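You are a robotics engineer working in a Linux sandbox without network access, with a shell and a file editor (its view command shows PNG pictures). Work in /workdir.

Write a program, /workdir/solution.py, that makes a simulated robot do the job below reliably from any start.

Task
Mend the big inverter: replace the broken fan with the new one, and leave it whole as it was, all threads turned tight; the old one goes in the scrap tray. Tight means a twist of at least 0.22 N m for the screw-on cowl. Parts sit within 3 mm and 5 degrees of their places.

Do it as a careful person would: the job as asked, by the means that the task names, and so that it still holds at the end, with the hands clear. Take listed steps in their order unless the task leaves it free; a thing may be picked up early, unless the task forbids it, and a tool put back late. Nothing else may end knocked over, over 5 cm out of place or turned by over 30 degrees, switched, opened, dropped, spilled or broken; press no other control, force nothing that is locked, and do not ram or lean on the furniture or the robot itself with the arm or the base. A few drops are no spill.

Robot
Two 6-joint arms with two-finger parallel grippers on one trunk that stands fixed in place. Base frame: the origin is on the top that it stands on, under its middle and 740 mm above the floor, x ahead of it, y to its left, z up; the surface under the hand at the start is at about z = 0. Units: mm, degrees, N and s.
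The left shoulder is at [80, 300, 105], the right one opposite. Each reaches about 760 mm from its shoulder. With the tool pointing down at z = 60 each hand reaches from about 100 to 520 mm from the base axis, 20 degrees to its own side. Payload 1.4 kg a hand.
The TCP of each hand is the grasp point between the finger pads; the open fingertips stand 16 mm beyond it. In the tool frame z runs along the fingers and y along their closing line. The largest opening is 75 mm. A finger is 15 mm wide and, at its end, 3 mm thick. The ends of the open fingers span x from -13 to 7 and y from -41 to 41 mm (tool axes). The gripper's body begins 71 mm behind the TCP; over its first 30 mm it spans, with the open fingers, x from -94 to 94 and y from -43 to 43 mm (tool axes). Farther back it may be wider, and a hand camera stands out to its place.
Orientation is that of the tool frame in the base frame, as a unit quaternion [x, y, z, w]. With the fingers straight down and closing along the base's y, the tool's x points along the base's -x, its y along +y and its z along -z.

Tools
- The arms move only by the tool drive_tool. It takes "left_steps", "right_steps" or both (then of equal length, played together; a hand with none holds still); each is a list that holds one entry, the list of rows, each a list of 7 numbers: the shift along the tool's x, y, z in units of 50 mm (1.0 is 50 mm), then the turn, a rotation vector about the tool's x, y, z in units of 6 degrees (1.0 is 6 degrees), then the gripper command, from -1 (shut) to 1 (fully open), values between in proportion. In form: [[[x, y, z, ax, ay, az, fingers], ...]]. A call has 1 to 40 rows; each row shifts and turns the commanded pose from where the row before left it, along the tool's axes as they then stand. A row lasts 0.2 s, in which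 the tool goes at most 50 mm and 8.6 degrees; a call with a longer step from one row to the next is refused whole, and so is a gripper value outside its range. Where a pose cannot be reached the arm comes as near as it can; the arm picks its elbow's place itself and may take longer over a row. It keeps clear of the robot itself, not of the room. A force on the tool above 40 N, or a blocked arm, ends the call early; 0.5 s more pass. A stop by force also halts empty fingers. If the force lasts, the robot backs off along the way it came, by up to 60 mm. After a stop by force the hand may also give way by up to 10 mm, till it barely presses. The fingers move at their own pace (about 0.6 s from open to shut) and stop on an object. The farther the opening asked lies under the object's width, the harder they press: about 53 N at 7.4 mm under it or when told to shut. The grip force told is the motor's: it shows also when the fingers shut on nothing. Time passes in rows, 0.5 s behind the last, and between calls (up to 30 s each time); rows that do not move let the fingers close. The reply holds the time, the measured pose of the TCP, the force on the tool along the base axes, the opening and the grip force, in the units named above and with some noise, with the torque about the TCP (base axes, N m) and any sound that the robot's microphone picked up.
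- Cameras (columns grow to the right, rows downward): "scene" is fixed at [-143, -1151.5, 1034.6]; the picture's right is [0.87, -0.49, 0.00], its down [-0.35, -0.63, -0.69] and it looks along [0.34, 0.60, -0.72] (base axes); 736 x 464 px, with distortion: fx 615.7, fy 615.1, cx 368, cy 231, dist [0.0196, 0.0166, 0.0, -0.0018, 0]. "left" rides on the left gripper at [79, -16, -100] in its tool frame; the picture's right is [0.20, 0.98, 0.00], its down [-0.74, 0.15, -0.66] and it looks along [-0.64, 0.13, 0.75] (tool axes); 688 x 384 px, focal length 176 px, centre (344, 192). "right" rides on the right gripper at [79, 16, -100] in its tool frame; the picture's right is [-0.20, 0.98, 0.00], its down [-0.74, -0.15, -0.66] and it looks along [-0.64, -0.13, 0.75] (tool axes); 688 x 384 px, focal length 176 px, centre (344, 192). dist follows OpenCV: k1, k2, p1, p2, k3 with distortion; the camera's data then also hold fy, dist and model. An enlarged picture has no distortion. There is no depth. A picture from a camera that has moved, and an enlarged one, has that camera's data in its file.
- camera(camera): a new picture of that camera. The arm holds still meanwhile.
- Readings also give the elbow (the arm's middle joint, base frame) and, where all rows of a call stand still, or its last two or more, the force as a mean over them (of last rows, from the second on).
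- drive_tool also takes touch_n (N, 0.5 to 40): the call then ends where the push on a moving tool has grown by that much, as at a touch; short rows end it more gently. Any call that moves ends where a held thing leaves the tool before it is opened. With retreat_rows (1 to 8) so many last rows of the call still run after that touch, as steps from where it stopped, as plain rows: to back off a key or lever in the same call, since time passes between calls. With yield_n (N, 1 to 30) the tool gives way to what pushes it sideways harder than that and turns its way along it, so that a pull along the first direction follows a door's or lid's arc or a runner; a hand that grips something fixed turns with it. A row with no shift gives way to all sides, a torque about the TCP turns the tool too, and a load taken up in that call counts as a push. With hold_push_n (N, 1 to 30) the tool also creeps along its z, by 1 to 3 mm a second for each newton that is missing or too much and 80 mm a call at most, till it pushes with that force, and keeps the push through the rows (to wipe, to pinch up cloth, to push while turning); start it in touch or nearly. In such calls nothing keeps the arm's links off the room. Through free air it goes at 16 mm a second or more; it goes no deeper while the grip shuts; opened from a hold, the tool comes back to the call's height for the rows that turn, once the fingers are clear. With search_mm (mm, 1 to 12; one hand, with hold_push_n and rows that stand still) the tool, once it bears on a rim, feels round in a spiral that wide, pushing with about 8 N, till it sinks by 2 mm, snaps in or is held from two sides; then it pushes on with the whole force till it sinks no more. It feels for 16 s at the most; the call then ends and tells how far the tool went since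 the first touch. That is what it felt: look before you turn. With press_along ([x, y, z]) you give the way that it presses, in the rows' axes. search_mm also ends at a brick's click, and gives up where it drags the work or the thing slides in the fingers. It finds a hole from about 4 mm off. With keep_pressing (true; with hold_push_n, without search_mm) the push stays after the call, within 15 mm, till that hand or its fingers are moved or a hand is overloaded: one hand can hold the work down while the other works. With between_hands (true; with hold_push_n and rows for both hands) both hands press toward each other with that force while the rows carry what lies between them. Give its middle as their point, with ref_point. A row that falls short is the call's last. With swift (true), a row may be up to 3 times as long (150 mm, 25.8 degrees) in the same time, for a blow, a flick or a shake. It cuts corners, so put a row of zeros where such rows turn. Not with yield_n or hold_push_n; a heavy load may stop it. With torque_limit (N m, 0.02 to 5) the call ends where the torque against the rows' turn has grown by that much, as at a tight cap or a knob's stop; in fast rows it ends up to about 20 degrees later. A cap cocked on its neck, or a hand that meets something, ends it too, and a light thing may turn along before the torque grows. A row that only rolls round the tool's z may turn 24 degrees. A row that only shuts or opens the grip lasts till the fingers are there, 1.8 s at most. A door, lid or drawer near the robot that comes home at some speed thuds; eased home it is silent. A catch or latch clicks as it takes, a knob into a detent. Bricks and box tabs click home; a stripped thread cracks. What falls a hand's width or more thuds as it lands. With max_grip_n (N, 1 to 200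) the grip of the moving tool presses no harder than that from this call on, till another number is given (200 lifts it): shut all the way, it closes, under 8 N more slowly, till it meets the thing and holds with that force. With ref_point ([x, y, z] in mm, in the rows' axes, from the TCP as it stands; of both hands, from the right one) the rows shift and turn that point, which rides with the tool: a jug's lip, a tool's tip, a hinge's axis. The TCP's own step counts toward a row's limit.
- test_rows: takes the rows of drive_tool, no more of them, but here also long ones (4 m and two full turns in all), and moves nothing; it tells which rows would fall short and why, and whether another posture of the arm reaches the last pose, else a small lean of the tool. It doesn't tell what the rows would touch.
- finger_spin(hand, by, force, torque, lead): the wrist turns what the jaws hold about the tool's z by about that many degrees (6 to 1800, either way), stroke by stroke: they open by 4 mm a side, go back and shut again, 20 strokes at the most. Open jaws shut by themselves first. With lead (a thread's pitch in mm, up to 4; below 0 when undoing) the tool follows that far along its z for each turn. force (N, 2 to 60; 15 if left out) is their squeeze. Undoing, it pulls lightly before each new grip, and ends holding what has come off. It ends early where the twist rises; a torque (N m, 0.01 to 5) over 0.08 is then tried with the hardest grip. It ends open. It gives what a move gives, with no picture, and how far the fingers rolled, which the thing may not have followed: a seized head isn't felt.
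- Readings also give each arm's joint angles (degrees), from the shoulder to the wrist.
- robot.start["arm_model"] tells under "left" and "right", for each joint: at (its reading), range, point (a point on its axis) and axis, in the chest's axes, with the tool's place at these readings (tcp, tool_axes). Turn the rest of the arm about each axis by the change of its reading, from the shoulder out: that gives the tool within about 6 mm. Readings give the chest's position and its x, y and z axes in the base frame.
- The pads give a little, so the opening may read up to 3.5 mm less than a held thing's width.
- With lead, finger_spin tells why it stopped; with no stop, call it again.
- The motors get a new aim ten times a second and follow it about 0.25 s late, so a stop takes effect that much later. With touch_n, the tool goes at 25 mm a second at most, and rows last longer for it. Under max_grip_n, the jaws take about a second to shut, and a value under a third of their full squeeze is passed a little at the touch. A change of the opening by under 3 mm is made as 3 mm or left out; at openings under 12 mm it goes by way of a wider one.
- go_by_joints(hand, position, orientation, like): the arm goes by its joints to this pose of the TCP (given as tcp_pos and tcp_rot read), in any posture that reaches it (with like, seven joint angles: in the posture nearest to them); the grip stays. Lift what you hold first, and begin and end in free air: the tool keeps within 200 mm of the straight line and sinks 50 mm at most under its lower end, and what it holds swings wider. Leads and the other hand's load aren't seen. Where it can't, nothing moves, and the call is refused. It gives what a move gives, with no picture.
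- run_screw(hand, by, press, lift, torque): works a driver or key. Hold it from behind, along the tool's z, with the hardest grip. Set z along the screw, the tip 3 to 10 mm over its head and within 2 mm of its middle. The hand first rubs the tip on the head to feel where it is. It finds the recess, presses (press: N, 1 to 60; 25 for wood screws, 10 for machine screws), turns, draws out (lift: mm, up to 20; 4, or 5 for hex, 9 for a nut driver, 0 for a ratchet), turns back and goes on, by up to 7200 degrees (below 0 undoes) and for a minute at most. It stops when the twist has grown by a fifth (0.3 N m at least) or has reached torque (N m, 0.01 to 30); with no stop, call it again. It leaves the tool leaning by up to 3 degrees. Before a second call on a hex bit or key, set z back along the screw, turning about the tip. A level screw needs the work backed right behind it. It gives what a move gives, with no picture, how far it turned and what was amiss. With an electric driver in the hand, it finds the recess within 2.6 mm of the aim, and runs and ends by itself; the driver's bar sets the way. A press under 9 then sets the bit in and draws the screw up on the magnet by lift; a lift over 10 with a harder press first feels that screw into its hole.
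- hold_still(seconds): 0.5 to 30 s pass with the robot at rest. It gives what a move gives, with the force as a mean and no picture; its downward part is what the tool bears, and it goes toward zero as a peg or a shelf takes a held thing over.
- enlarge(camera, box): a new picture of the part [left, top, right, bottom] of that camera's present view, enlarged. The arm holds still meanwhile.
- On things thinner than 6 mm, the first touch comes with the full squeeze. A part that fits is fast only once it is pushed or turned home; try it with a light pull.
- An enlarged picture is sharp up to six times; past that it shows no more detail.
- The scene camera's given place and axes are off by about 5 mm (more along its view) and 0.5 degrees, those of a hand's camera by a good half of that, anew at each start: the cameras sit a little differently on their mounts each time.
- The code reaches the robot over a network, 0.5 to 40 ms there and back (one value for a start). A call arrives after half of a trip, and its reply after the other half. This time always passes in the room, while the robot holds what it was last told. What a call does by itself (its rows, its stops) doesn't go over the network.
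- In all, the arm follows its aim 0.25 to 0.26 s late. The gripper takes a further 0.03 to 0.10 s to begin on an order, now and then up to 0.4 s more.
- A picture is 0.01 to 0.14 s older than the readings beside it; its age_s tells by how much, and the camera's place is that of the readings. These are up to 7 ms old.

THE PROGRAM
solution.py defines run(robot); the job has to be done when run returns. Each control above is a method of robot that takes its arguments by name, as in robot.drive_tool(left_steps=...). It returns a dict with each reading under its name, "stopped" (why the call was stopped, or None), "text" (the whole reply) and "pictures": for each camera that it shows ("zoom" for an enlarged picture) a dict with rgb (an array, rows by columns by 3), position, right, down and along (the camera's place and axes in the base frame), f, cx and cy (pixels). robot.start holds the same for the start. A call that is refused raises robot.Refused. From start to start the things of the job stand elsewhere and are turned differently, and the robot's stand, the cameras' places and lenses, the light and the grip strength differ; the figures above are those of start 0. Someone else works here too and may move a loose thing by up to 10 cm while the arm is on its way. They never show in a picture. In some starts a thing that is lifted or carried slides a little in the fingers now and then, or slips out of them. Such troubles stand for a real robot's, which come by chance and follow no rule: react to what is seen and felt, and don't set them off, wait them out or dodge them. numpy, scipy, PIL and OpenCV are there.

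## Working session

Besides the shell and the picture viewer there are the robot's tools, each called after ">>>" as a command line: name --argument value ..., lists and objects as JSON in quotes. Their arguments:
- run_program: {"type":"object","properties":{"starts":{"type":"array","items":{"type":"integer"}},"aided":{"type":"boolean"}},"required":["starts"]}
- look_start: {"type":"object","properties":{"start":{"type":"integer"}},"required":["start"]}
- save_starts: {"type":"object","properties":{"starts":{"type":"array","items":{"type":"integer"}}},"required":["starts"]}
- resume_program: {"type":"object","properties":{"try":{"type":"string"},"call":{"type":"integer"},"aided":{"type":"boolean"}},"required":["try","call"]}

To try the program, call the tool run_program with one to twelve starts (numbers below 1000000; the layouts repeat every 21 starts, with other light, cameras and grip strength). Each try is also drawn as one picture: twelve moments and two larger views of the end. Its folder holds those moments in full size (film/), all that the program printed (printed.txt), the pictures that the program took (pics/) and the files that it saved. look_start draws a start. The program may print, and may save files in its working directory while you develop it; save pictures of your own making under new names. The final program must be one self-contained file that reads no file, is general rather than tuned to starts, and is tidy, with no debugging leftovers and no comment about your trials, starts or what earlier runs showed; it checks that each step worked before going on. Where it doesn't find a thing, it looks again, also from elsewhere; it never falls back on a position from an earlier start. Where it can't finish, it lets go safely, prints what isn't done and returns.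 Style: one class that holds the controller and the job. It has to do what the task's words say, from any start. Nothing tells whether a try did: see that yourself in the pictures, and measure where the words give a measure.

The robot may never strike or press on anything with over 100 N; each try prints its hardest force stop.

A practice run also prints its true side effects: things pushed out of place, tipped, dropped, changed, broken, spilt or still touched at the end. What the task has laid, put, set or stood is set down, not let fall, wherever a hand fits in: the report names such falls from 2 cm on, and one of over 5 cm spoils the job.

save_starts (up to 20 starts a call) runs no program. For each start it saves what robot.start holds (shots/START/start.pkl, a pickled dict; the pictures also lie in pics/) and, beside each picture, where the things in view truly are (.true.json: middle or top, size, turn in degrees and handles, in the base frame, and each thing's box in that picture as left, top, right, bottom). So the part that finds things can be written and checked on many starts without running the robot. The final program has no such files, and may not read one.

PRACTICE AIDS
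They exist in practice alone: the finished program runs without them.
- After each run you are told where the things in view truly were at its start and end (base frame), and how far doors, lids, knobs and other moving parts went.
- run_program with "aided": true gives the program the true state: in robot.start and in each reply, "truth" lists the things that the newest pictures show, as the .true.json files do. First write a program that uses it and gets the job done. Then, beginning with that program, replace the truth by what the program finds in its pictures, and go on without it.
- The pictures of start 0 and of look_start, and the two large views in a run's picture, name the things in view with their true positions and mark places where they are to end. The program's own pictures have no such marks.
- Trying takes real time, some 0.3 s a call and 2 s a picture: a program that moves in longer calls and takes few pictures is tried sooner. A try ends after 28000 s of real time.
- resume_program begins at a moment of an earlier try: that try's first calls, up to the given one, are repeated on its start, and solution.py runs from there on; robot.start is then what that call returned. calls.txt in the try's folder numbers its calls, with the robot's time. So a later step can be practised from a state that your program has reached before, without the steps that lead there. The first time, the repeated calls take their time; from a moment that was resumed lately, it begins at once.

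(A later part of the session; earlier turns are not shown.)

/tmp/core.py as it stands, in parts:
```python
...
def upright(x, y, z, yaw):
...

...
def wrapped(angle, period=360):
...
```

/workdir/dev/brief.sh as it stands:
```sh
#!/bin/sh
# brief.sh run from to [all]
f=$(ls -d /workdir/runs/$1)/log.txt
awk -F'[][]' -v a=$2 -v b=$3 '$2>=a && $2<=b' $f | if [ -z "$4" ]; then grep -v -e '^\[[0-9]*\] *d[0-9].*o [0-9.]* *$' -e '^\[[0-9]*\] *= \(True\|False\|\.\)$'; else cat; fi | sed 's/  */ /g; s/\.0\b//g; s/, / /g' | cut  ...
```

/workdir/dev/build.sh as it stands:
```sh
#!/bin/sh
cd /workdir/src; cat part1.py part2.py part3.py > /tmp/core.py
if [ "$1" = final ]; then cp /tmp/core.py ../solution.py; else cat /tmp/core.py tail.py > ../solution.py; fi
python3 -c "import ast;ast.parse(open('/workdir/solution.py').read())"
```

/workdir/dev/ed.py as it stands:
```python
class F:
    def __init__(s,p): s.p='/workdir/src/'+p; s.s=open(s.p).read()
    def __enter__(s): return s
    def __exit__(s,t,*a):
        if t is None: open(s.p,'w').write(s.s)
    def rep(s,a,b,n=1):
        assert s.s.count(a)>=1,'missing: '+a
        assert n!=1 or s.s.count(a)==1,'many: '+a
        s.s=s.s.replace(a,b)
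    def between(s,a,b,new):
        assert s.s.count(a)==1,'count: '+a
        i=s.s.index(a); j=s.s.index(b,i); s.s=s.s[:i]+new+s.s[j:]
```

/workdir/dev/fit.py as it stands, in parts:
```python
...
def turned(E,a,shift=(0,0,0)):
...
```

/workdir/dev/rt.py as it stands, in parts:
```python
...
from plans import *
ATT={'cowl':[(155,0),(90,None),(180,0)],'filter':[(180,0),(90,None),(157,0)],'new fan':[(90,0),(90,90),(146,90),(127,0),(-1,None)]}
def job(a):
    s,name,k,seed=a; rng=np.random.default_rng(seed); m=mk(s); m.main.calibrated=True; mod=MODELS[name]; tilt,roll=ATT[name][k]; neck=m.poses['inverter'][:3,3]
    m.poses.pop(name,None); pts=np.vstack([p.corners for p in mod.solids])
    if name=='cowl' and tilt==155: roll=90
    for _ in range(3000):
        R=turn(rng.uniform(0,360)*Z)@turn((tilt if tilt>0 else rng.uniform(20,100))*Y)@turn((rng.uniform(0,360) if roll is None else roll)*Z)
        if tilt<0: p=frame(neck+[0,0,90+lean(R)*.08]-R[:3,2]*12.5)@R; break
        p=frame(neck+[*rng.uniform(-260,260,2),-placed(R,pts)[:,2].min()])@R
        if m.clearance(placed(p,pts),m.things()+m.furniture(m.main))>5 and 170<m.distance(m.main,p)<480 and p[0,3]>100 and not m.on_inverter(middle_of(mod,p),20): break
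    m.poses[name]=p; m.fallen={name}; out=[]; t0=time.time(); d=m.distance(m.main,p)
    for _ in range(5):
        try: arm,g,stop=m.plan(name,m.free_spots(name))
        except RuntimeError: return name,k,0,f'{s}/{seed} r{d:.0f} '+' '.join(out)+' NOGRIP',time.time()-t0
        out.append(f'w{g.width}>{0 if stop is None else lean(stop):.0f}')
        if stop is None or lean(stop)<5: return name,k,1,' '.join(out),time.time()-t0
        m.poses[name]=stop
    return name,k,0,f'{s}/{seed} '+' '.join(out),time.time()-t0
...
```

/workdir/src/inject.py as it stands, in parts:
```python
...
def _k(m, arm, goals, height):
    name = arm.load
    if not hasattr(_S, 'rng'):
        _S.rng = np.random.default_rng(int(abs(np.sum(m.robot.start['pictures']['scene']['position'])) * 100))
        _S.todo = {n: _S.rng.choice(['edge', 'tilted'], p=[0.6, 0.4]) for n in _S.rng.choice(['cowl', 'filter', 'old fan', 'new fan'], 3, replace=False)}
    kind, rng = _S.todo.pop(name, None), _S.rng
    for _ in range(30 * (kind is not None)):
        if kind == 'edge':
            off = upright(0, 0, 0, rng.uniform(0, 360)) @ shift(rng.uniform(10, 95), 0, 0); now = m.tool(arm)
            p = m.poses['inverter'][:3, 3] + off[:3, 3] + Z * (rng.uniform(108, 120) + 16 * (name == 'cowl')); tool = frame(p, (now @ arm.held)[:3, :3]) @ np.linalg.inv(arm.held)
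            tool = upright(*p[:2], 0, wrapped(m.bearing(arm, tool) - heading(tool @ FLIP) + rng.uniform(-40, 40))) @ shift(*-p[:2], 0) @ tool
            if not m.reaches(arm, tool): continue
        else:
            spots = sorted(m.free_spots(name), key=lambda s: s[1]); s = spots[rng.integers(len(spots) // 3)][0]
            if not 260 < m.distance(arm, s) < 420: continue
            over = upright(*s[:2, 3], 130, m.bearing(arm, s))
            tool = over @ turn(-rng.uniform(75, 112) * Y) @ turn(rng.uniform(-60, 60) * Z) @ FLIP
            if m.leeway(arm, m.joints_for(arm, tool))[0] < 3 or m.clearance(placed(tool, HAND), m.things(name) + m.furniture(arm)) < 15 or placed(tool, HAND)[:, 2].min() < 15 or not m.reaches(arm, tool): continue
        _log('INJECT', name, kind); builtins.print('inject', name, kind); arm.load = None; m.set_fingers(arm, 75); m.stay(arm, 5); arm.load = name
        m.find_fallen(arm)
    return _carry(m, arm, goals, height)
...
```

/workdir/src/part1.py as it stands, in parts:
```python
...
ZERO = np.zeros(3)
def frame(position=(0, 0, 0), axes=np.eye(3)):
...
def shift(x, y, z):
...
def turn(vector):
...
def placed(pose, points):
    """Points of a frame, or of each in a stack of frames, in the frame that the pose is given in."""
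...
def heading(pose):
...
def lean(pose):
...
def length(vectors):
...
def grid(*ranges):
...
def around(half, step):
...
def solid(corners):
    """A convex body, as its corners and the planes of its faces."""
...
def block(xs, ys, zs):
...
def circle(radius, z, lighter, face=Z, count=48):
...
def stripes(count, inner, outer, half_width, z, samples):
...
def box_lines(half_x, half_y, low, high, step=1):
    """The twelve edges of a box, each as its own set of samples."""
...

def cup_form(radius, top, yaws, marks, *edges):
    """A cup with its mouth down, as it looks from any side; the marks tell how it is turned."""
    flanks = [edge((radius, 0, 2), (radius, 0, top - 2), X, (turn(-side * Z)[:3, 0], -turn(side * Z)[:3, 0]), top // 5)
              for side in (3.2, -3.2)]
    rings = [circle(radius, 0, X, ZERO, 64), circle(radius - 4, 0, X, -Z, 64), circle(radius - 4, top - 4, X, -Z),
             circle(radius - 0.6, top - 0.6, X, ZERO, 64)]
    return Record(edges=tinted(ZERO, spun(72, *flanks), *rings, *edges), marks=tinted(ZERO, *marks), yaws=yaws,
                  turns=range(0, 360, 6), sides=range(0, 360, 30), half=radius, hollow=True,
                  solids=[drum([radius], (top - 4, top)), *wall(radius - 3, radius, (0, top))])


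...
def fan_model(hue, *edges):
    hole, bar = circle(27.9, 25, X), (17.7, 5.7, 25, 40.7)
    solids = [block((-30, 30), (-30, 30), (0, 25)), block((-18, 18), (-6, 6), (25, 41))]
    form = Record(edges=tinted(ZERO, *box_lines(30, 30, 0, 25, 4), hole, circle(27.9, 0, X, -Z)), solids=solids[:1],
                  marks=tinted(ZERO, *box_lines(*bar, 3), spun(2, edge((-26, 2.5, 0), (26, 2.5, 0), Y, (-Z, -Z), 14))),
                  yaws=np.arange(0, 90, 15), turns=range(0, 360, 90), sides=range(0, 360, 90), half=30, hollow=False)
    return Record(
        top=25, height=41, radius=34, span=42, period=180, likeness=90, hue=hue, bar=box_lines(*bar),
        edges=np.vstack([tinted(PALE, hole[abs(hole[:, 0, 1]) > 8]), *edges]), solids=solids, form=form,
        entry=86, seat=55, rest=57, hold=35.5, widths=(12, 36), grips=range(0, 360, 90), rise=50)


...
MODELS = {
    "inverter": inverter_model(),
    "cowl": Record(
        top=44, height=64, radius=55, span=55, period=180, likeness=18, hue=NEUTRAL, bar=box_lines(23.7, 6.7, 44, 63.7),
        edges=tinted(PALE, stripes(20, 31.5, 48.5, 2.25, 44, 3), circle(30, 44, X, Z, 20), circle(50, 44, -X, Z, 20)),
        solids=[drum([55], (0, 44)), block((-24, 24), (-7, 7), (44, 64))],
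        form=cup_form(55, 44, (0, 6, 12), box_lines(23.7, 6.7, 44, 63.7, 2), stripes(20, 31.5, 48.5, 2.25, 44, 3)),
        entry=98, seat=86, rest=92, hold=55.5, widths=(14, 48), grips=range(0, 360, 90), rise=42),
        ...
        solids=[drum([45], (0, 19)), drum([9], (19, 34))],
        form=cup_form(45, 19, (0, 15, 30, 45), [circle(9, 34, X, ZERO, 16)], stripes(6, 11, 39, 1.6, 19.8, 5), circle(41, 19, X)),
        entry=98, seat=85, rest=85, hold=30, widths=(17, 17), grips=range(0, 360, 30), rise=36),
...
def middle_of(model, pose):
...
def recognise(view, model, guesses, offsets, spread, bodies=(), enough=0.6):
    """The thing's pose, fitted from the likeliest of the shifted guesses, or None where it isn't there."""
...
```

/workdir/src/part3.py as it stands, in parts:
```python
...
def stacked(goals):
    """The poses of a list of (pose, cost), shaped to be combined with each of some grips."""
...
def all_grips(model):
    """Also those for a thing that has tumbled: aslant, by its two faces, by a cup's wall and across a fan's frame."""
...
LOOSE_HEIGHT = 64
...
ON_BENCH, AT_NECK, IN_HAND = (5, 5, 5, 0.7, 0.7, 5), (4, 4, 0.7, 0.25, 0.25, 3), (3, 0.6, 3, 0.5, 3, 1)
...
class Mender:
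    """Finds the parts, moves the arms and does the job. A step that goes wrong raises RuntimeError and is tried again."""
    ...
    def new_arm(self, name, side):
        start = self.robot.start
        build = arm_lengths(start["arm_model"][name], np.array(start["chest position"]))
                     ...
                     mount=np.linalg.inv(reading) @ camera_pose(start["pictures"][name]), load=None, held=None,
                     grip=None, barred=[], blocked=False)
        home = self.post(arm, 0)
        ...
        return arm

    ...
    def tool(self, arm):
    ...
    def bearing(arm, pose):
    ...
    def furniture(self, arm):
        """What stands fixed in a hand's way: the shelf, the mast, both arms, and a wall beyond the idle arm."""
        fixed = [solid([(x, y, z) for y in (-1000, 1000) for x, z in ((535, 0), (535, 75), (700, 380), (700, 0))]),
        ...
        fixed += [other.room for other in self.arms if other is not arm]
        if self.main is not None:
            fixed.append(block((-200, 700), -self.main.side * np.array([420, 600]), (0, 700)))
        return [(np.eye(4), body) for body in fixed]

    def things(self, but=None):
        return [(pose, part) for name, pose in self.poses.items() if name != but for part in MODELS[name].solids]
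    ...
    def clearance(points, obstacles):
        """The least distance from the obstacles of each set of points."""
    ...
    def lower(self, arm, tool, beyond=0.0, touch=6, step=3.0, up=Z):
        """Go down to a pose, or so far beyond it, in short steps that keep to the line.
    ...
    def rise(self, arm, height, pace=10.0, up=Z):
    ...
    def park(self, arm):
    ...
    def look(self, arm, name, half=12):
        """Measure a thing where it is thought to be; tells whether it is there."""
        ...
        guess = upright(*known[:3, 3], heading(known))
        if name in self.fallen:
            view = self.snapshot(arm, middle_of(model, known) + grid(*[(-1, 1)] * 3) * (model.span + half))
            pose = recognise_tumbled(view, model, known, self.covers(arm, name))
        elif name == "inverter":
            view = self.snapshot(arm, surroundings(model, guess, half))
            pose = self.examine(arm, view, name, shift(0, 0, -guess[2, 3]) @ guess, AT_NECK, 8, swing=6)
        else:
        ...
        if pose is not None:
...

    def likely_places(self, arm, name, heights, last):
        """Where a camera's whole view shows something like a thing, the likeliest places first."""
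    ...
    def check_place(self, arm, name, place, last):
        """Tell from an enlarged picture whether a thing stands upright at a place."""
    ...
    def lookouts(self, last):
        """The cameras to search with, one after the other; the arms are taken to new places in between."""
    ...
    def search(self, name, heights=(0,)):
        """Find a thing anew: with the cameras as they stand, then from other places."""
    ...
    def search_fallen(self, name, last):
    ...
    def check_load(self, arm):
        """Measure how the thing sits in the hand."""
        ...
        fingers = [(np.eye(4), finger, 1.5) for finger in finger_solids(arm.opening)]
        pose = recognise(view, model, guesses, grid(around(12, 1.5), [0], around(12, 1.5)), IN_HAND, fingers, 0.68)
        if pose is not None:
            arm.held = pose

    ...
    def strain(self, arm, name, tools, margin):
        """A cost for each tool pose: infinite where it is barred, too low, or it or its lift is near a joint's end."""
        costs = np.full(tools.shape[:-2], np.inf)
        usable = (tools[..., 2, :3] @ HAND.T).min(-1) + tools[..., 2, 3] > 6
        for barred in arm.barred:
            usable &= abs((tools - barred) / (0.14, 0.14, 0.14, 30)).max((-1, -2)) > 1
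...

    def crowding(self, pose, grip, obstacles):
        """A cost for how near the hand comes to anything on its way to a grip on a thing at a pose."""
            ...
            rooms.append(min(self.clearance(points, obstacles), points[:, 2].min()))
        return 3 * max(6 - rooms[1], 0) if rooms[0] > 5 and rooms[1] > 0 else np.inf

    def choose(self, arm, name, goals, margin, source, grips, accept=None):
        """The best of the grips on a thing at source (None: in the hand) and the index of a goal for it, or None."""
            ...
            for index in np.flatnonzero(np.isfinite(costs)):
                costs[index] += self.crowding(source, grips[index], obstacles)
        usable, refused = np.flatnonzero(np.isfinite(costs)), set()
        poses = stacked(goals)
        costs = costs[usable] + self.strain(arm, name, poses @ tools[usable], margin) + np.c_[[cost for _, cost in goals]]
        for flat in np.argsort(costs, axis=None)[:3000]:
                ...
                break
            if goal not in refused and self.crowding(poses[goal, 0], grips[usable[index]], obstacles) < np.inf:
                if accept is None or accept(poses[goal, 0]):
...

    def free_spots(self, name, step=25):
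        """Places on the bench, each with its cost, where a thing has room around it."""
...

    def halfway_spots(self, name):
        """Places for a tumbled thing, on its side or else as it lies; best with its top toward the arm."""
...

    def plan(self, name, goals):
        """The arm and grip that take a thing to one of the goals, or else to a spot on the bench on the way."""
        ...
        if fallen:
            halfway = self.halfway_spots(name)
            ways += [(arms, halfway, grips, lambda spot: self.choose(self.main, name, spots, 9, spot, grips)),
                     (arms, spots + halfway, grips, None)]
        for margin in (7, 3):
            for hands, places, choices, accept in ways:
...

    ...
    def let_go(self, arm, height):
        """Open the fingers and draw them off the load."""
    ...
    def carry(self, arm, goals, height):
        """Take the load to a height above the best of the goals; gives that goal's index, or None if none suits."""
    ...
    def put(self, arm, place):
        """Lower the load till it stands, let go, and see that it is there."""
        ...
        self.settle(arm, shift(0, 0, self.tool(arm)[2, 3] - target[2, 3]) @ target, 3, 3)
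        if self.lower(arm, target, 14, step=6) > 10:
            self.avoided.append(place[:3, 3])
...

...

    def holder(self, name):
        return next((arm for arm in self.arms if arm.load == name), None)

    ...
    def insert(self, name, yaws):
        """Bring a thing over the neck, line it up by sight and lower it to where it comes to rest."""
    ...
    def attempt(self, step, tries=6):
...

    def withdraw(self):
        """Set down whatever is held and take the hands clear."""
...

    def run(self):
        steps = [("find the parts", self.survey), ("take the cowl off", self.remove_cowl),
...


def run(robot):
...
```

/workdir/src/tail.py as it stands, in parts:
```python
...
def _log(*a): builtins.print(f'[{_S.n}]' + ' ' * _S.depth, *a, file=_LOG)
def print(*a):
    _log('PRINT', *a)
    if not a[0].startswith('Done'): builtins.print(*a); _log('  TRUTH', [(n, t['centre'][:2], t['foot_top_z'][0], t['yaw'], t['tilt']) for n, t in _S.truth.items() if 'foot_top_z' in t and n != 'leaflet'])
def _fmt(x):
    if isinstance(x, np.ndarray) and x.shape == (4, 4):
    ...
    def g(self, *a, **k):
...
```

```bash
cd /workdir; rm -rf src_v3; cp -r src src_v3
python3 - <<'E'
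import sys; sys.path.insert(0,'dev')
from ed import F
with F('part1.py') as f:
    f.rep('''def cup_form(radius, top, yaws, marks, *edges):
    """A cup with its mouth down, as it looks from any side; the marks tell how it is turned."""''','''def cup_form(radius, top, yaws, rests, marks, *edges):
    """A cup with its mouth down, as it looks from any side; the marks tell how it is turned.

    Turned over, it lies on its handle and on its rim at one of the rests.
    """''')
    f.rep('''turns=range(0, 360, 6), sides=range(0, 360, 30), half=radius, hollow=True,
''','''turns=range(0, 360, 6), sides=range(0, 360, 30), half=radius, hollow=True, rests=grid([156], rests),
''')
    f.rep('''yaws=np.arange(0, 90, 15), turns=range(0, 360, 90), sides=range(0, 360, 90), half=30, hollow=False)''',
     '''yaws=np.arange(0, 90, 15), turns=range(0, 360, 90), sides=range(0, 360, 90), half=30, hollow=False,
                  rests=grid([90], range(0, 360, 90)))''')
    f.rep('''form=cup_form(55, 44, (0, 6, 12), box_lines(23.7, 6.7, 44, 63.7, 2), stripes(20, 31.5, 48.5, 2.25, 44, 3)),''',
     '''form=cup_form(55, 44, (0, 6, 12), (90, 270), box_lines(23.7, 6.7, 44, 63.7, 2),
                      stripes(20, 31.5, 48.5, 2.25, 44, 3)),''')
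    f.rep('''form=cup_form(45, 19, (0, 15, 30, 45), [circle(9, 34, X, ZERO, 16)], stripes(6, 11, 39, 1.6, 19.8, 5), circle(41, 19, X)),''',
     '''form=cup_form(45, 19, (0, 15, 30, 45), range(0, 360, 90), [circle(9, 34, X, ZERO, 16)],
                      stripes(6, 11, 39, 1.6, 19.8, 5), circle(41, 19, X)),''')
with F('part3.py') as f:
    f.rep('''        if self.main is not None:
            fixed.append(block((-200, 700), -self.main.side * np.array([420, 600]), (0, 700)))
''','''        if self.main is not None:
            fixed.append(block((-200, 700), -self.main.side * np.array([420, 600]), (0, 700)))
        if "tray" in self.poses:
            fixed.append(solid(placed(self.poses["tray"], grid((-68, 68), (-58, 58), (0, 24)))))
''')
    f.rep('the shelf, the mast, both arms, and a wall beyond the idle arm.','the shelf, the mast, both arms, a wall beyond the idle arm, the tray.')
    f.rep('"""What stands fixed in a hand\'s way:','"""What is in a hand\'s way:')
    f.rep('''        pose = recognise(view, model, guesses, grid(around(12, 1.5), [0], around(12, 1.5)), IN_HAND, fingers, 0.68)
        if pose is not None:
''','''        pose = recognise(view, model, guesses, grid(around(12, 1.5), [0], around(18, 1.5)), IN_HAND, fingers, 0.68)
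        arm.measured = pose is not None
        if arm.measured:
''')
    f.rep('grip=None, barred=[], blocked=False)','grip=None, measured=False, barred=[], blocked=False)')
    f.rep('''.min(-1) + tools[..., 2, 3] > 6
''','''.min(-1) + tools[..., 2, 3] > 2 * margin - 2
''')
    f.rep('''    def crowding(self, pose, grip, obstacles):''','''    def crowding(self, pose, grip, obstacles, margin):''')
    f.rep('if rooms[0] > 5 and rooms[1] > 0 else','if rooms[0] > margin and rooms[1] > 0 else')
    f.rep('self.crowding(source, grips[index], obstacles)','self.crowding(source, grips[index], obstacles, margin)')
    f.rep('''        poses = stacked(goals)
        costs = costs[usable]''','''        if len(usable) == 0 or not goals:
            return None
        poses = stacked(goals)
        costs = costs[usable]''')
    f.rep('self.crowding(poses[goal, 0], grips[usable[index]], obstacles) < np.inf','self.crowding(poses[goal, 0], grips[usable[index]], obstacles, margin) < np.inf')
    f.between('    def halfway_spots(self, name):','    def plan(self','''    def slanted_spots(self, name, attitudes, penalty):
        """Places for a thing that is tipped by an angle toward one of its sides; best with its high side to the arm."""
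        model, spots, places = MODELS[name], self.free_spots(name, 50), []
        corners = np.vstack([part.corners for part in model.solids])
        for angle, side in attitudes:
            attitude = turn(angle * Y) @ turn(side * Z) @ shift(0, 0, -model.top / 2)
            attitude[2, 3] -= placed(attitude, corners)[:, 2].min()
            for spot, cost in spots:
                outward = (spot[:3, 3] - self.main.build.base)[:2]
                awkward = 0.2 * abs(length(outward) - 360) + 25 * np.sign(angle - 89) * spot[:2, 0] @ outward / length(outward)
                places.append((spot @ attitude, cost + awkward + penalty + angle))
        return places

    def tipping_spots(self, name):
        """Where a thing that is held by its rim can be set on its far edge, to sink upright as the hand draws off."""
        return self.slanted_spots(name, grid((22, 35), MODELS[name].form.sides), 100)

    def resting_spots(self, name):
        return self.slanted_spots(name, MODELS[name].form.rests, 200)

''')
    f.rep('''            halfway = self.halfway_spots(name)
            ways += [(arms, halfway, grips, lambda spot: self.choose(self.main, name, spots, 9, spot, grips)),
                     (arms, spots + halfway, grips, None)]
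''','''            tipping, resting = self.tipping_spots(name), self.resting_spots(name)
            ways += [(arms, tipping, grips, None),
                     (arms, resting, grips, lambda spot: self.choose(self.main, name, tipping, 9, spot, grips)),
                     (arms, spots + resting, grips, None)]
''')
    f.between('        if self.lower(arm, target, 14, step=6) > 10:','    def holder(self','''        if self.lower(arm, target, 14 if arm.measured else 20, step=6) > (10 if arm.measured else 25):
            self.avoided.append(place[:3, 3])
            self.rise(arm, 30)
            self.check_load(arm)
            raise RuntimeError(f"something is in the way of the {name}")
        self.let_go(arm, 45)
        self.poses[name] = place
        if lean(place) < 45:
            self.fallen.discard(name)
            self.poses[name] = frame(middle_of(MODELS[name], place) * (1, 1, 0)) @ turn(heading(place) * Z)
            self.poses[name][2, 3] = placed(place, MODELS[name].solids[0].corners)[:, 2].min()
        if not self.look(arm, name, 18):
            self.search(name)

    def set_down(self, arm, stop=None):
        """Set the load down on the bench: at the planned stop, else upright anywhere, else as the grip allows."""
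        name = arm.load
        spots = [(stop, -99)] * (stop is not None) + self.free_spots(name)
        spots += self.tipping_spots(name) + self.resting_spots(name) if name in self.fallen else []
        index = self.carry(arm, spots, LOOSE_HEIGHT + 8)
        if index is None:
            raise RuntimeError(f"no room to set the {name} down")
        self.put(arm, spots[index][0])

''')
    f.rep('''        if name in self.fallen:
            return self.search_fallen(name, last)
        if not any(self.check_place(arm, name, place, last) for arm in self.lookouts(last)
                   for place in self.likely_places(arm, name, heights, last)):
            raise RuntimeError(f"the {name} was not found")
''','''        if name in self.fallen or not any(self.check_place(arm, name, place, last) for arm in self.lookouts(last)
                                          for place in self.likely_places(arm, name, heights, last)):
            if last is None or name == "tray" or "inverter" not in self.poses:
                raise RuntimeError(f"the {name} was not found")
            self.fallen.add(name)
            return self.search_fallen(name, last)
''')
E
dev/build.sh; sed -i "s/if stop is None or lean(stop)<5/if stop is None or lean(stop)<45/; s/'filter':\[(180,0),(90,None),(157,0)\]/'filter':[(180,0),(157,None)]/" dev/rt.py; head -5 dev/ov.py; time python3 dev/rt.py 8
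```

```text
import sys, pickle, cv2, numpy as np
sys.path.insert(0,'/tmp')
import core
from core import *
import __main__; __main__.Record=Record
cowl (155, 0) 8 / 8 max 1s {'w4>156 w44>35': 2, 'w4>156 w44>22': 4, 'w44>35': 1, 'w44>22': 1} []
cowl (90, None) 8 / 8 max 0s {'w44>22': 4, 'w44>35': 3, 'w14>0': 1} []
cowl (180, 0) 8 / 8 max 1s {'w4>156 w44>35': 6, 'w4>156 w44>22': 2} []
filter (180, 0) 8 / 8 max 2s {'w4>156 w19>35': 7, 'w4>156 w19>22': 1} []
filter (157, None) 8 / 8 max 3s {'w4>156 w19>35': 6, 'w4>156 w19>22': 2} []
new fan (90, 0) 8 / 8 max 0s {'w25>22': 3, 'w60>35': 2, 'w60>22': 2, 'w25>35': 1} []
new fan (90, 90) 8 / 8 max 0s {'w25>22': 2, 'w36>0': 1, 'w25>35': 2, 'w60>22': 2, 'w60>35': 1} []
new fan (146, 90) 5 / 8 max 1s {'w60>90 w36>0': 2, 'w60>90 w60>35': 1, 'w60>90 w25>35': 1, 'w25>22': 1} ['2/102 r439  NOGRIP', '4/202 r386  NOGRIP', '14/702 r201  NOGRIP']
new fan (127, 0) 5 / 8 max 1s {'w60>90 w25>35': 1, 'w25>35': 2, 'w60>90 w60>22': 1, 'w60>90 w12>0': 1} ['0/3 r181  NOGRIP', '10/503 r241  NOGRIP', '14/703 r454  NOGRIP']
new fan (-1, None) 8 / 8 max 0s {'w60>22': 1, 'w25>35': 2, 'w25>22': 2, 'w12>0': 3} []
real	0m22.964s
user	0m44.056s
sys	0m0.877s
```

```bash
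cd /workdir; python3 - <<'E'
import sys; sys.path.insert(0,'dev')
from ed import F
with F('part3.py') as f:
    f.rep('''            self.poses[name] = frame(middle_of(MODELS[name], place) * (1, 1, 0)) @ turn(heading(place) * Z)
            self.poses[name][2, 3] = placed(place, MODELS[name].solids[0].corners)[:, 2].min()
''','''            self.poses[name] = upright(*middle_of(MODELS[name], place)[:2], 0, heading(place))
''')
E
dev/build.sh; cat > /tmp/why.py <<'E'
import sys; sys.path.insert(0,'/workdir/dev')
import rt; from rt import *
op=Mender.plan
def pl(m,name,goals):
    try: return op(m,name,goals)
    except RuntimeError:
        p=m.poses[name]; G=all_grips(MODELS[name]); T=np.array([g.pose for g in G]); st=m.strain(m.main,name,p@T,3); ob=m.furniture(m.main)+m.things(name)
        cr=np.array([m.crowding(p,g,ob,3) for g in G]); c0=np.array([m.crowding(p,g,ob[:1],3) for g in G]); pts=placed(p,np.vstack([q.corners for q in MODELS[name].solids]))
        print('reach',np.isfinite(st).sum(),'free',np.isfinite(cr).sum(),'both',[(G[i].width,round(180-lean(G[i].pose))) for i in np.flatnonzero(np.isfinite(st+cr))],'both w/o obst',np.isfinite(st+c0).sum(),'gap',m.clearance(pts,ob).round(),'top dir',round(wrapped(np.degrees(np.arctan2(p[1,2],p[0,2]))-m.bearing(m.main,p))))
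        raise
Mender.plan=pl
for k in (2,3):
  for i in range(20):
    r=job((i*2%21,'new fan',k,i*100+k))
    if not r[2]: print('   ',k,r[3])
E
python3 /tmp/why.py
```

```text
reach 13 free 5 both [(60, 150)] both w/o obst 11 gap 14.0 top dir 20
    2 2/102 r439  NOGRIP
reach 13 free 6 both [(60, 180), (60, 165), (60, 150), (60, 165), (60, 150)] both w/o obst 11 gap 53.0 top dir -12
    2 4/202 r386  NOGRIP
reach 15 free 12 both [(60, 165), (60, 180), (60, 165), (60, 165), (60, 180), (60, 165), (60, 165), (60, 150)] both w/o obst 13 gap 34.0 top dir -3
    2 14/702 r201  NOGRIP
reach 8 free 1 both [] both w/o obst 4 gap 15.0 top dir 49
    2 18/902 r457  NOGRIP
reach 16 free 6 both [(60, 180), (60, 150), (60, 165), (60, 180)] both w/o obst 12 gap 8.0 top dir 46
    3 0/3 r181  NOGRIP
reach 17 free 0 both [] both w/o obst 13 gap 28.0 top dir 68
    3 10/503 r241  NOGRIP
reach 8 free 0 both [] both w/o obst 7 gap 8.0 top dir 153
    3 14/703 r454  NOGRIP
```

```bash
cd /workdir; python3 - <<'E'
import sys; sys.path.insert(0,'dev')
from ed import F
with F('part1.py') as f:
    f.rep('rests=grid([90], range(0, 360, 90)))','rests=[*grid([90], range(0, 360, 90)), *grid([127], (0, 180)), *grid([146], (90, 270))])')
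E
dev/build.sh; python3 /tmp/why.py; python3 dev/rt.py 10 "new fan" | cut -c1-250; python3 dev/plans.py | cut -c1-140 | awk 'NR%3==1 || /NONE|no grip|OTHER|via/'
```

```text
reach 8 free 1 both [] both w/o obst 4 gap 15.0 top dir 49
    2 18/902 r457  NOGRIP
reach 17 free 0 both [] both w/o obst 13 gap 28.0 top dir 68
    3 10/503 r241  NOGRIP
reach 8 free 0 both [] both w/o obst 7 gap 8.0 top dir 153
    3 14/703 r454  NOGRIP
new fan (90, 0) 10 / 10 max 0s {'w25>22': 3, 'w60>35': 2, 'w60>22': 2, 'w25>35': 2, 'w12>0': 1} []
new fan (90, 90) 10 / 10 max 0s {'w25>22': 2, 'w36>0': 1, 'w25>35': 4, 'w60>22': 2, 'w60>35': 1} []
new fan (146, 90) 9 / 10 max 1s {'w60>90 w36>0': 2, 'w60>146 w25>35': 3, 'w60>90 w60>35': 2, 'w60>90 w25>35': 1, 'w25>22': 1} ['18/902 r457  NOGRIP']
new fan (127, 0) 8 / 10 max 1s {'w60>127 w25>22': 1, 'w60>90 w25>35': 1, 'w25>35': 3, 'w60>127 w25>35': 1, 'w60>90 w12>0': 1, 'w60>90 w60>22': 1} ['10/503 r241  NOGRIP', '14/703 r454  NOGRIP']
new fan (-1, None) 10 / 10 max 0s {'w60>22': 1, 'w25>35': 3, 'w25>22': 2, 'w12>0': 4} []
0 cowl 405,-503 filter 130,-128 | old fan main tilt10  | new fan main tilt10  0.3s
3 cowl 405,-597 filter 155,-472 | old fan main tilt10  | new fan main tilt10  0.3s
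6 cowl 430,-506 filter 155,-56 | old fan main tilt10  | new fan main tilt10  0.3s
9 cowl 405,-419 filter 155,-144 | old fan main tilt10  | new fan main tilt10  0.4s
11 cowl 380,76 filter 230,376 | old fan main tilt30  | new fan main tilt0 via 230,201 0.4s
12 cowl 430,-446 filter 280,-421 | old fan main tilt10  | new fan main tilt10  0.4s
15 cowl 230,-194 filter 230,-394 | old fan main tilt10  | new fan main tilt10  0.3s
17 cowl 180,-87 filter 230,63 | old fan main tilt10  | new fan OTHER tilt10 via 380,88 0.4s
18 cowl 355,-473 filter 180,-448 | old fan main tilt10  | new fan main tilt10  0.4s
```

```bash
cd /workdir; python3 - <<'E'
import sys; sys.path.insert(0,'dev')
from ed import F
with F('part3.py') as f:
    f.between('    def withdraw(self):','    def run(self):','''    def unload(self, arm):
        """Set the load down in a free place; failing that, lower it where it is till it bears on something."""
        try:
            self.attempt(lambda: arm.load and self.set_down(arm), 3)
        except RuntimeError:
            if arm.load:
                self.lower(arm, shift(0, 0, 20 - self.tool(arm)[2, 3]) @ self.tool(arm), step=6)
                self.let_go(arm, 45)

    def withdraw(self):
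        """Set down whatever is held and take the hands clear."""
        for arm in self.arms:
            try:
                if arm.load:
                    self.unload(arm)
                self.attempt(lambda: self.park(arm), 2)
            except RuntimeError as setback:
                print(f"The {arm.name} hand stays where it is: {setback}.")

''')
    f.rep('''        except RuntimeError:
            print("Not done: " + ", ".join(title for title, _ in steps) + ".")''','''        except Exception as trouble:
            print(f"Not done ({trouble}): " + ", ".join(title for title, _ in steps) + ".")''')
with F('inject.py') as f:
    f.rep("p=[0.6, 0.4]","p=[0.35, 0.65]")
    f.rep("['cowl', 'filter', 'old fan', 'new fan'], 3,","['cowl', 'filter', 'old fan', 'new fan'], 4,")
with F('tail.py') as f:
    f.rep("    _log('PRINT', *a)\n","    _log('PRINT', *a)\n    if a[0].startswith('Not done'): _log(traceback.format_exc()[-900:])\n")
E
dev/build.sh; cat src/inject.py >> solution.py
```

```text
(no output)
```

>>> run_program --starts '[52,53,54,55,56,57]' --aided true

```text
start 52: the program ran to its end; ended at 639 s after 452 calls; force stops 0; side effects: none; picture: runs/027_start52/film.png
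truly, at the start (base frame, mm): big inverter middle [277.0, -156.0, 49.0], turned -162.0 degrees; new fan middle [299.0, 188.0, 21.0], turned -85.0 degrees; screw-on cowl middle [234.0, -170.0, 118.0], turned -162.0 degrees; mend scrap top [422.0, -478.0, 4.0], turned -72.0 degrees; scrap tray middle [422.0, -478.0, 15.0], turned -72.0 degrees; leaflet middle [646.0, -137.0, 203.0], turned -89.0 degrees
truly, at the end (base frame, mm): big inverter middle [277.0, -156.0, 49.0], turned -162.0 degrees; dust filter middle [436.0, -317.0, 17.0], turned 48.0 degrees; new fan middle [433.0, 82.0, 21.0], turned -29.0 degrees; screw-on cowl middle [274.0, 36.0, 32.0], turned 141.0 degrees; broken fan middle [423.0, -476.0, 25.0], turned 108.0 degrees; mend scrap top [422.0, -478.0, 4.0], turned -72.0 degrees; scrap tray middle [422.0, -478.0, 15.0], turned -72.0 degrees; leaflet middle [646.0, -137.0, 203.0], turned -89.0 degrees
inject cowl tilted
Setback: the cowl slipped out of the hand.
inject filter tilted
Setback: the filter slipped out of the hand.
Setback: the fingers were stopped short of the new fan.
Setback: something is in the way of the new fan.
Setback: something is in the way of the new fan.
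Setback: the grip did not suit the goal.
Not done (the grip did not suit the goal): fit the new fan, put the filter back, screw the cowl on tight.

start 53: the program ran to its end; ended at 1597 s after 579 calls; force stops 0; side effects: none; picture: runs/027_start53/film.png
truly, at the start (base frame, mm): big inverter middle [402.0, 321.0, 49.0], turned -89.0 degrees; new fan middle [190.0, 200.0, 21.0], turned 48.0 degrees; screw-on cowl middle [403.0, 276.0, 118.0], turned -89.0 degrees; mend scrap top [414.0, -150.0, 4.0], turned -72.0 degrees; scrap tray middle [414.0, -150.0, 15.0], turned -72.0 degrees
truly, at the end (base frame, mm): big inverter middle [402.0, 321.0, 49.0], turned -89.0 degrees; dust filter middle [403.0, 276.0, 102.0], turned -89.0 degrees; new fan middle [190.0, 200.0, 21.0], turned 48.0 degrees; screw-on cowl middle [470.0, -9.0, 32.0], turned -88.0 degrees; mend scrap top [414.0, -150.0, 4.0], turned -72.0 degrees; scrap tray middle [414.0, -150.0, 15.0], turned -72.0 degrees; leaflet middle [650.0, 179.0, 203.0], turned -89.0 degrees
inject cowl tilted
Setback: the cowl was not found.
Setback: no grip on the cowl is within reach.
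Setback: no grip on the cowl is within reach.
Setback: no grip on the cowl is within reach.
Not done (no grip on the cowl is within reach): take the cowl off, take the filter out, scrap the old fan, fit the new fan, put the filter back, screw the cowl on tight.

start 54: the program ran to its end; ended at 550 s after 377 calls; force stops 0; side effects: none; picture: runs/027_start54/film.png
truly, at the start (base frame, mm): big inverter middle [359.0, -201.0, 49.0], turned -92.0 degrees; new fan middle [121.0, -170.0, 21.0], turned 103.0 degrees; screw-on cowl middle [358.0, -246.0, 118.0], turned -90.0 degrees; mend scrap top [296.0, -593.0, 4.0], turned -76.0 degrees; scrap tray middle [296.0, -593.0, 15.0], turned -76.0 degrees
truly, at the end (base frame, mm): big inverter middle [359.0, -201.0, 49.0], turned -92.0 degrees; dust filter middle [359.0, -246.0, 102.0], turned -152.0 degrees; screw-on cowl middle [165.0, 195.0, 32.0], turned -75.0 degrees; broken fan middle [297.0, -593.0, 25.0], turned 104.0 degrees; mend scrap top [296.0, -593.0, 4.0], turned -76.0 degrees; scrap tray middle [296.0, -593.0, 15.0], turned -76.0 degrees; leaflet middle [654.0, -362.0, 203.0], turned -90.0 degrees
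inject cowl tilted
Setback: the cowl slipped out of the hand.
inject filter tilted
Setback: the filter slipped out of the hand.
inject old fan tilted
Setback: the old fan slipped out of the hand.
Setback: the left hand met something: stopped in row 9 (left hand): the arm was blocked (forearm on something outside); the commanded pose is now the measured one.
Not done (the left hand met something: stopped in row 7 (left hand): the arm was blocked (forearm on something outside); the commanded pose is now the measured one): screw the cowl on tight.

start 55: the program ran to its end; ended at 722 s after 287 calls; force stops 0; side effects: mend cowl on the floor; picture: runs/027_start55/film.png
truly, at the start (base frame, mm): big inverter middle [280.0, -311.0, 49.0], turned -124.0 degrees; new fan middle [309.0, -71.0, 21.0], turned -132.0 degrees; screw-on cowl middle [255.0, -348.0, 118.0], turned -124.0 degrees; mend scrap top [227.0, -573.0, 4.0], turned -55.0 degrees; leaflet middle [649.0, -361.0, 203.0], turned -87.0 degrees; scrap tray middle [227.0, -573.0, 15.0], turned -55.0 degrees
truly, at the end (base frame, mm): big inverter middle [280.0, -311.0, 49.0], turned -124.0 degrees; dust filter middle [255.0, -348.0, 102.0], turned -124.0 degrees; new fan middle [309.0, -71.0, 21.0], turned -132.0 degrees; screw-on cowl middle [-104.0, 332.0, -708.0], turned -37.0 degrees; mend scrap top [222.0, -577.0, 4.0], turned -55.0 degrees; scrap tray middle [222.0, -577.0, 15.0], turned -55.0 degrees; leaflet middle [649.0, -361.0, 203.0], turned -87.0 degrees
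inject cowl edge
Setback: the cowl slipped out of the hand.
Setback: no grip on the cowl is within reach.
Setback: no grip on the cowl is within reach.
Setback: no grip on the cowl is within reach.
Not done (no grip on the cowl is within reach): take the cowl off, take the filter out, scrap the old fan, fit the new fan, put the filter back, screw the cowl on tight.

start 56: the program ran to its end; ended at 415 s after 191 calls; force stops 0; side effects: none; picture: runs/027_start56/film.png
truly, at the start (base frame, mm): big inverter middle [358.0, -151.0, 49.0], turned -91.0 degrees; new fan middle [298.0, 196.0, 21.0], turned 77.0 degrees; screw-on cowl middle [358.0, -196.0, 118.0], turned -91.0 degrees; mend scrap top [365.0, -539.0, 4.0], turned -119.0 degrees; scrap tray middle [365.0, -539.0, 15.0], turned -119.0 degrees; leaflet middle [657.0, -87.0, 203.0], turned -93.0 degrees
truly, at the end (base frame, mm): big inverter middle [358.0, -151.0, 49.0], turned -91.0 degrees; dust filter middle [358.0, -196.0, 102.0], turned -91.0 degrees; new fan middle [298.0, 196.0, 21.0], turned 77.0 degrees; screw-on cowl middle [180.0, -221.0, 32.0], turned -74.0 degrees; mend scrap top [365.0, -539.0, 4.0], turned -119.0 degrees; scrap tray middle [365.0, -539.0, 15.0], turned -119.0 degrees
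inject cowl edge
Setback: the cowl slipped out of the hand.
Setback: no grip on the cowl is within reach.
Setback: no grip on the cowl is within reach.
Setback: no grip on the cowl is within reach.
Not done (no grip on the cowl is within reach): take the cowl off, take the filter out, scrap the old fan, fit the new fan, put the filter back, screw the cowl on tight.

start 57: the program ran to its end; ended at 2958 s after 1176 calls; force stops 0; side effects: mend fan old was dropped, not set down; picture: runs/027_start57/film.png
truly, at the start (base frame, mm): big inverter middle [422.0, -299.0, 49.0], turned -94.0 degrees; new fan middle [396.0, -97.0, 21.0], turned -176.0 degrees; screw-on cowl middle [420.0, -344.0, 118.0], turned -94.0 degrees; mend scrap top [225.0, -608.0, 4.0], turned -117.0 degrees; scrap tray middle [225.0, -608.0, 15.0], turned -117.0 degrees
truly, at the end (base frame, mm): big inverter middle [422.0, -299.0, 49.0], turned -94.0 degrees; dust filter middle [249.0, -266.0, 17.0], turned -91.0 degrees; new fan middle [396.0, -97.0, 21.0], turned -176.0 degrees; screw-on cowl middle [426.0, -568.0, 32.0], turned -120.0 degrees; broken fan middle [168.0, -383.0, 21.0], turned 15.0 degrees; mend scrap top [225.0, -608.0, 4.0], turned -117.0 degrees; scrap tray middle [225.0, -608.0, 15.0], turned -117.0 degrees; leaflet middle [656.0, -277.0, 203.0], turned -90.0 degrees
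inject filter tilted
Setback: the filter slipped out of the hand.
inject old fan edge
Setback: the old fan slipped out of the hand.
Setback: the old fan was not found.
Setback: the old fan was not found.
Setback: the old fan was not found.
Not done (the old fan was not found): scrap the old fan, fit the new fan, put the filter back, screw the cowl on tight.
```

```bash
cd /workdir; cat > dev/b2.sh <<'E'
#!/bin/sh
/workdir/dev/brief.sh $1 $2 $3 | grep -v -e '\] lower' -e 'check_load' -e '\] = [-0-9.]*$' -e 'STOP row' -e '\] look' -e '\] plan' -e '\] fetch' -e set_down -e '\] = <' -e TRUTH -e '\] travel' | sed "s/('slid' array//" | cut -c1-${4:-150}
E
chmod +x dev/b2.sh; grep -E 'INJECT|STEP|PRINT Set' runs/027_start52/log.txt | cut -c1-100; dev/b2.sh 027_start52 335 452 | head -60
```

```text
[0] STEP survey real 0s
[45] STEP remove_cowl real 62s
[144]  INJECT cowl tilted
[157] PRINT Setback: the cowl slipped out of the hand.
[157] STEP remove_filter real 327s
[185]  INJECT filter tilted
[205] PRINT Setback: the filter slipped out of the hand.
[291] STEP scrap_old_fan real 777s
[334] STEP fit_new_fan real 869s
[347] PRINT Setback: the fingers were stopped short of the new fan.
[407] PRINT Setback: something is in the way of the new fan.
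[427] PRINT Setback: something is in the way of the new fan.
[450] PRINT Setback: the grip did not suit the goal.
[450] STEP <lambda> real 1102s
[452] STEP <lambda> real 1110s
[335] approach right <305.1 186.3 44.2 y95.3 l30> [ 0. 0. 32.]
[341] v51 new fan OK <302.4 192.5 7.5 y-85.1 l1.2> 0.94 112 truth ([299 188] 0 -85 0)
[347] PRINT Setback: the fingers were stopped short of the new fan.
[347] insert new fan ((0 0) (180 0))
[347] = (left grip(w12 c1 phi10) <130 -19.4 0 y-90 l0>)
[350] calibrate left new fan
[357] v52 new fan OK <305.3 187.9 -4.2 y-83.6 l0.4> 0.89 119 truth ([299 188] 0 -85 0)
[357] errors [ 0. 0.3 -0. -0.6 0.4 -0.2 -2.6 1.2 8.4 1.8 -0.1 -4.4 -0. 0. -0. ] tips [-1.9 0.1 14.4] rms [0 0 0.12 0.07 0.19 0] <301.7 187.3 7.5 y-83.
[360] v53 new fan OK <302 187.7 7.6 y-84 l0.8> 0.90 120 truth ([299 188] 0 -85 0)
[360] errors [-0. 0.4 -0.1 -0.5 0.1 -0. -2.4 0.3 8.6 1.9 -0.1 -4.4 -0. 0. -0. ] tips [-1.9 0.1 14.4] rms [0.04 0.27 0.2 0.34 0.17 0.23] <302 188.2 7.5
[364] v54 new fan OK <298.8 187.8 8.2 y-83.8 l0.8> 0.86 95 truth ([299 188] 0 -85 0)
[364] errors [-0. 0.3 -0.4 -0.4 0.6 1.3 -3.1 0.9 6.7 2.1 -0. -4.7 0. 0.1 0. ] tips [-1.9 0.1 14.4] rms [0.57 0.48 0.41 0.42 0.21 0.16] <300.7 186.9 7.
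[369] v55 new fan OK <300.5 186.4 7.4 y-85.4 l0.3> 0.87 109 truth ([299 188] 0 -85 0)
[369] errors [-0. 0.4 -0.4 -0.5 0.7 1.2 -3.9 1. 6.8 2. -0. -4.7 0. 0.1 0. ] tips [-1.9 0.1 14.4] rms [0.52 0.42 0.33 0.41 0.2 0.14] <300.6 186.5 7.5 y
[373] v56 new fan OK <300.9 186.1 7.6 y-85.3 l0.4> 0.92 111 truth ([299 188] 0 -85 0)
[373] errors [-0. 0.4 -0.4 -0.6 0.6 1.2 -4. 1. 7.1 2.1 -0.1 -4.7 -0. 0.1 -0. ] tips [-1.9 0.1 14.4] rms [0.51 0.38 0.3 0.4 0.18 0.13] <300.6 186.5 7.5
[373] = (left grip(w12 c1 phi10) <130 -19.4 0 y-90 l0>)
[374] approach left <300.5 188.2 52.8 y-85.2 l10> [ 0. 0. 32.]
[378] v57 new fan OK <299.2 185.7 7.6 y-85.3 l0.6> 0.88 98 truth ([299 188] 0 -85 0)
[384] clasp left new fan grip(w12 c1 phi10)
[388] v58 new fan OK <303.4 182 53.6 y-85.5 l0.5> 0.78 77 ([-0.8 -0.4 0.  0.1 -0.7 -0.2])) truth ([303 185] 45 -85 0)
[388] approach left <130.3 -17.7 43.2 y-90.2 l9.4> [ 0. 0. 72.]
[393] v59 new fan OK <129.1 -20.6 71.1 y-90.3 l0.9> 0.82 81 ([-0.  0.  0.1 -0.  0.  -0. ])) truth ([131 -16] 57 -90 1)
[393] put left <130 -19.4 0 y-90 l0>
[407] v60 new fan OK <130.9 -24.3 41.1 y-90.1 l0.8> 0.83 82 ([-0.1 -0.2 0.  0.2 -0.2 -0.1])) truth ([135 -18] 27 -89 1)
[407] PRINT Setback: something is in the way of the new fan.
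[407] insert new fan ((0 0) (180 0))
[407] approach left <154.3 132.3 43.4 y-60.3 l9.2> [ 0. 0. 72.]
[412] v61 new fan OK <154.4 130.5 72.5 y-61.5 l1.1> 0.78 77 ([-0.1 0.  0.1 -0.1 -0.1 -0. ])) truth ([156 134] 61 -61 1)
[412] put left <155 130.6 0 y-60 l0>
[427] v62 new fan OK <156.3 126.5 39 y-60.5 l1> 0.78 77 ([-0.1 -0.2 -0.  0.4 -0.2 -0. ])) truth ([158 131] 28 -60 1)
[427] PRINT Setback: something is in the way of the new fan.
[427] insert new fan ((0 0) (180 0))
[427] approach left <428.6 81.7 43.4 y-30.3 l8.9> [ 0. 0. 72.]
[432] v63 new fan OK <426.9 78.1 71.8 y-31.1 l0.2> 0.90 89 ([-0.  0.1 -0.1 -0.  -0.3 0. ])) truth ([428 82] 63 -30 1)
[432] put left <430 80.6 0 y-30 l0>
[450] v64 new fan OK <432.4 78.8 6.6 y-29.9 l0.2> 0.84 103 truth ([433 82] 0 -29 0)
[450] PRINT Setback: the grip did not suit the goal.
[450] PRINT Not done (the grip did not suit the goal): fit the new fan put the filter back screw the cowl on tight.
[450] Traceback (most recent call last):
[450] STEP <lambda> real 1102s
[452] STEP <lambda> real 1110s
```

```bash
cd /workdir; dev/brief.sh 027_start52 335 347 all | cut -c1-190 | grep -v TRUTH; dev/b2.sh 027_start52 185 291 | grep -v approach | head -40
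```

```text
[335] d1 <423.6 -477.3 99.6 y-72.2 l8.5> e [ 1.5 0.3 -0.2 0. 0.2 -0.2] F [-6.1 2.5 -1.4] Tz 0.07 o 29.9 
[335] approach right <305.1 186.3 44.2 y95.3 l30> [ 0. 0. 32.]
[337] d31 <315 186.7 100.8 y93.2 l29.9> e [ 9.6 0.7 1.3 -0. 0.3 -1.7] F [-6 -8.1 -2.9] Tz -0.09 o 29.9 
[338] d2 <302.1 181.7 92.5 y95 l28.6> e [-1.7 -5. -7.3 -1.5 0.7 0.2] F [5.3 8.7 1.4] Tz -0.07 o 29.9 
[339] d2 <304.6 189.1 102.3 y96 l30.5> e [ 0.7 2.3 2.8 0.6 -0.4 0.4] F [3 6.7 3.1] Tz -0.06 o 29.9 
[340] d2 <303.6 187.2 77.2 y95.7 l29.8> e [-1.3 0.9 1. -0.2 -0. 0.6] F [4.8 9.1 1.4] Tz -0.04 o 29.9 
[340] = True
[340] look right new fan 22
[341] v51 new fan OK <302.4 192.5 7.5 y-85.1 l1.2> 0.94 112 truth ([299 188] 0 -85 0)
[341] = True
[341] lower right <302.7 186.5 51.5 y95 l31.2>
[342] d2 <303 186.5 72 y96 l31.1> e [-0.1 0.5 0.1 -0. -0.4 0.6] F [4.9 9.4 2.3] Tz 0.05 o 29.9 
[343] d2 <302.7 188.7 67.4 y95.8 l31.7> e [ 1.3 1.9 0.7 0.5 -0.2 0.5] F [5.5 9.4 0.4] Tz -0.01 o 29.9 
[344] d2 <302.3 188.3 63.9 y95.5 l31.6> e [-0.4 1.9 2.2 0.4 -0.1 0.4] F [-0.2 1.9 -0.3] Tz 0.01 o 29.9 
[345] d2 <300.8 186 54.9 y95 l31.3> e [-1.4 -0.7 -1.7 0. 0.3 0.1] F [3.6 6.2 0.4] Tz 0.04 o 29.9 
[346] d2 <302.8 188.8 57.7 y95 l31.9> e [ 0.5 2. 6.3 0.6 -0. -0.1] F [-4.8 -7.1 -2.3] Tz 0.01 o 29.9 STOP row 2 the force on the tool changed by as muc 
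[346] = 6.17
[347] d4 <304.2 191 83.9 y95.3 l32.8> e [ 1.5 2.7 1.3 1. -0.6 0.1] F [-5.4 -7 -2.9] Tz 0.03 o 29.9 
[347] PRINT Setback: the fingers were stopped short of the new fan.
[347] insert new fan ((0 0) (180 0))
[347] fetch new fan .
[347] plan new fan ((<236.6 -169.4 57.8 y-162.2 l0.1> 0) (<236.6 -169.4 57.8 y17.8 l0.1> 0))
[347] = (left grip(w12 c1 phi10) <130 -19.4 0 y-90 l0>)
[347] travel right <230.1 -300 205 y0 l12>
[185] INJECT filter tilted
[187] find_fallen right
[189] search filter
[190] study filter [ 434. -296.6 0. ]
[195] t32 filter FAIL truth ([329 -292 17] 180)
[198] t33 filter FAIL truth ([329 -292 17] 180)
[199] study filter [ 348. -332. 0.]
[202] t34 filter OK [ 329.1 -294.2 21. ] lean 178 axis [ 0. -0. -1.] truth ([329 -292 17] 180)
[205] t35 filter OK [ 328.4 -294.3 21.8] lean 179 axis [-0. -0. -1.] truth ([329 -292 17] 180)
[205] PRINT Setback: the filter slipped out of the hand.
[205] = (right grip(w4 c35 phi155) <383.3 -317.1 35.4 y-60 l24>)
[211] t36 filter OK [ 328.8 -292.8 18.8] lean 179 axis [ 0. -0. -1.] truth ([329 -292 17] 180)
[217] clasp right filter grip(w4 c35 phi155)
[221] v37 filter FAIL <337.2 -293.9 93.8 y-62.9 l21.2> 0.00 0 ([-10.6 -0.  -18.2 0.  -20.  0. ])) truth ([337 -294] 36 -11 178)
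[228] v38 filter FAIL <391.3 -314.6 126.3 y-57.2 l12.1> 0.00 0 ([-10.6 -0.  -18.2 0.  -20.  0. ])) truth ([377 -322] 49 -12 156)
[228] put right <383.3 -317.1 35.4 y-60 l24>
[246] t39 filter OK [ 377.8 -320.5 23.3] lean 157 axis [-0.4 -0.1 -0.9] truth ([379 -320 18] 157)
[246] = (right grip(w19 c25 phi90) <424.6 -319 25.8 y-115.3 l35>)
[255] t40 filter OK [ 380. -322. 15.7] lean 156 axis [-0.4 -0.1 -0.9] truth ([379 -320 18] 157)
[262] clasp right filter grip(w19 c25 phi90)
[266] v41 filter FAIL <383.5 -356.9 76.4 y-43.5 l24> 0.00 0 ([-23.5 -0.  -26.2 -0.  -20.  -0. ])) truth ([383 -323] 17 -12 159)
[272] v42 filter FAIL <401.2 -297.8 113.1 y-98.3 l35.4> 0.00 0 ([-23.5 -0.  -26.2 -0.  -20.  -0. ])) truth ([432 -319] 57 57 37)
[272] put right <424.6 -319 25.8 y-115.3 l35>
[291] v43 filter OK <434.8 -318.6 0.1 y-71.8 l0.2> 0.86 96 truth ([436 -317] 0 48 0)
[291] PRINT Done: take the filter out.
[291] STEP scrap_old_fan real 777s
[291] inspect old fan
```

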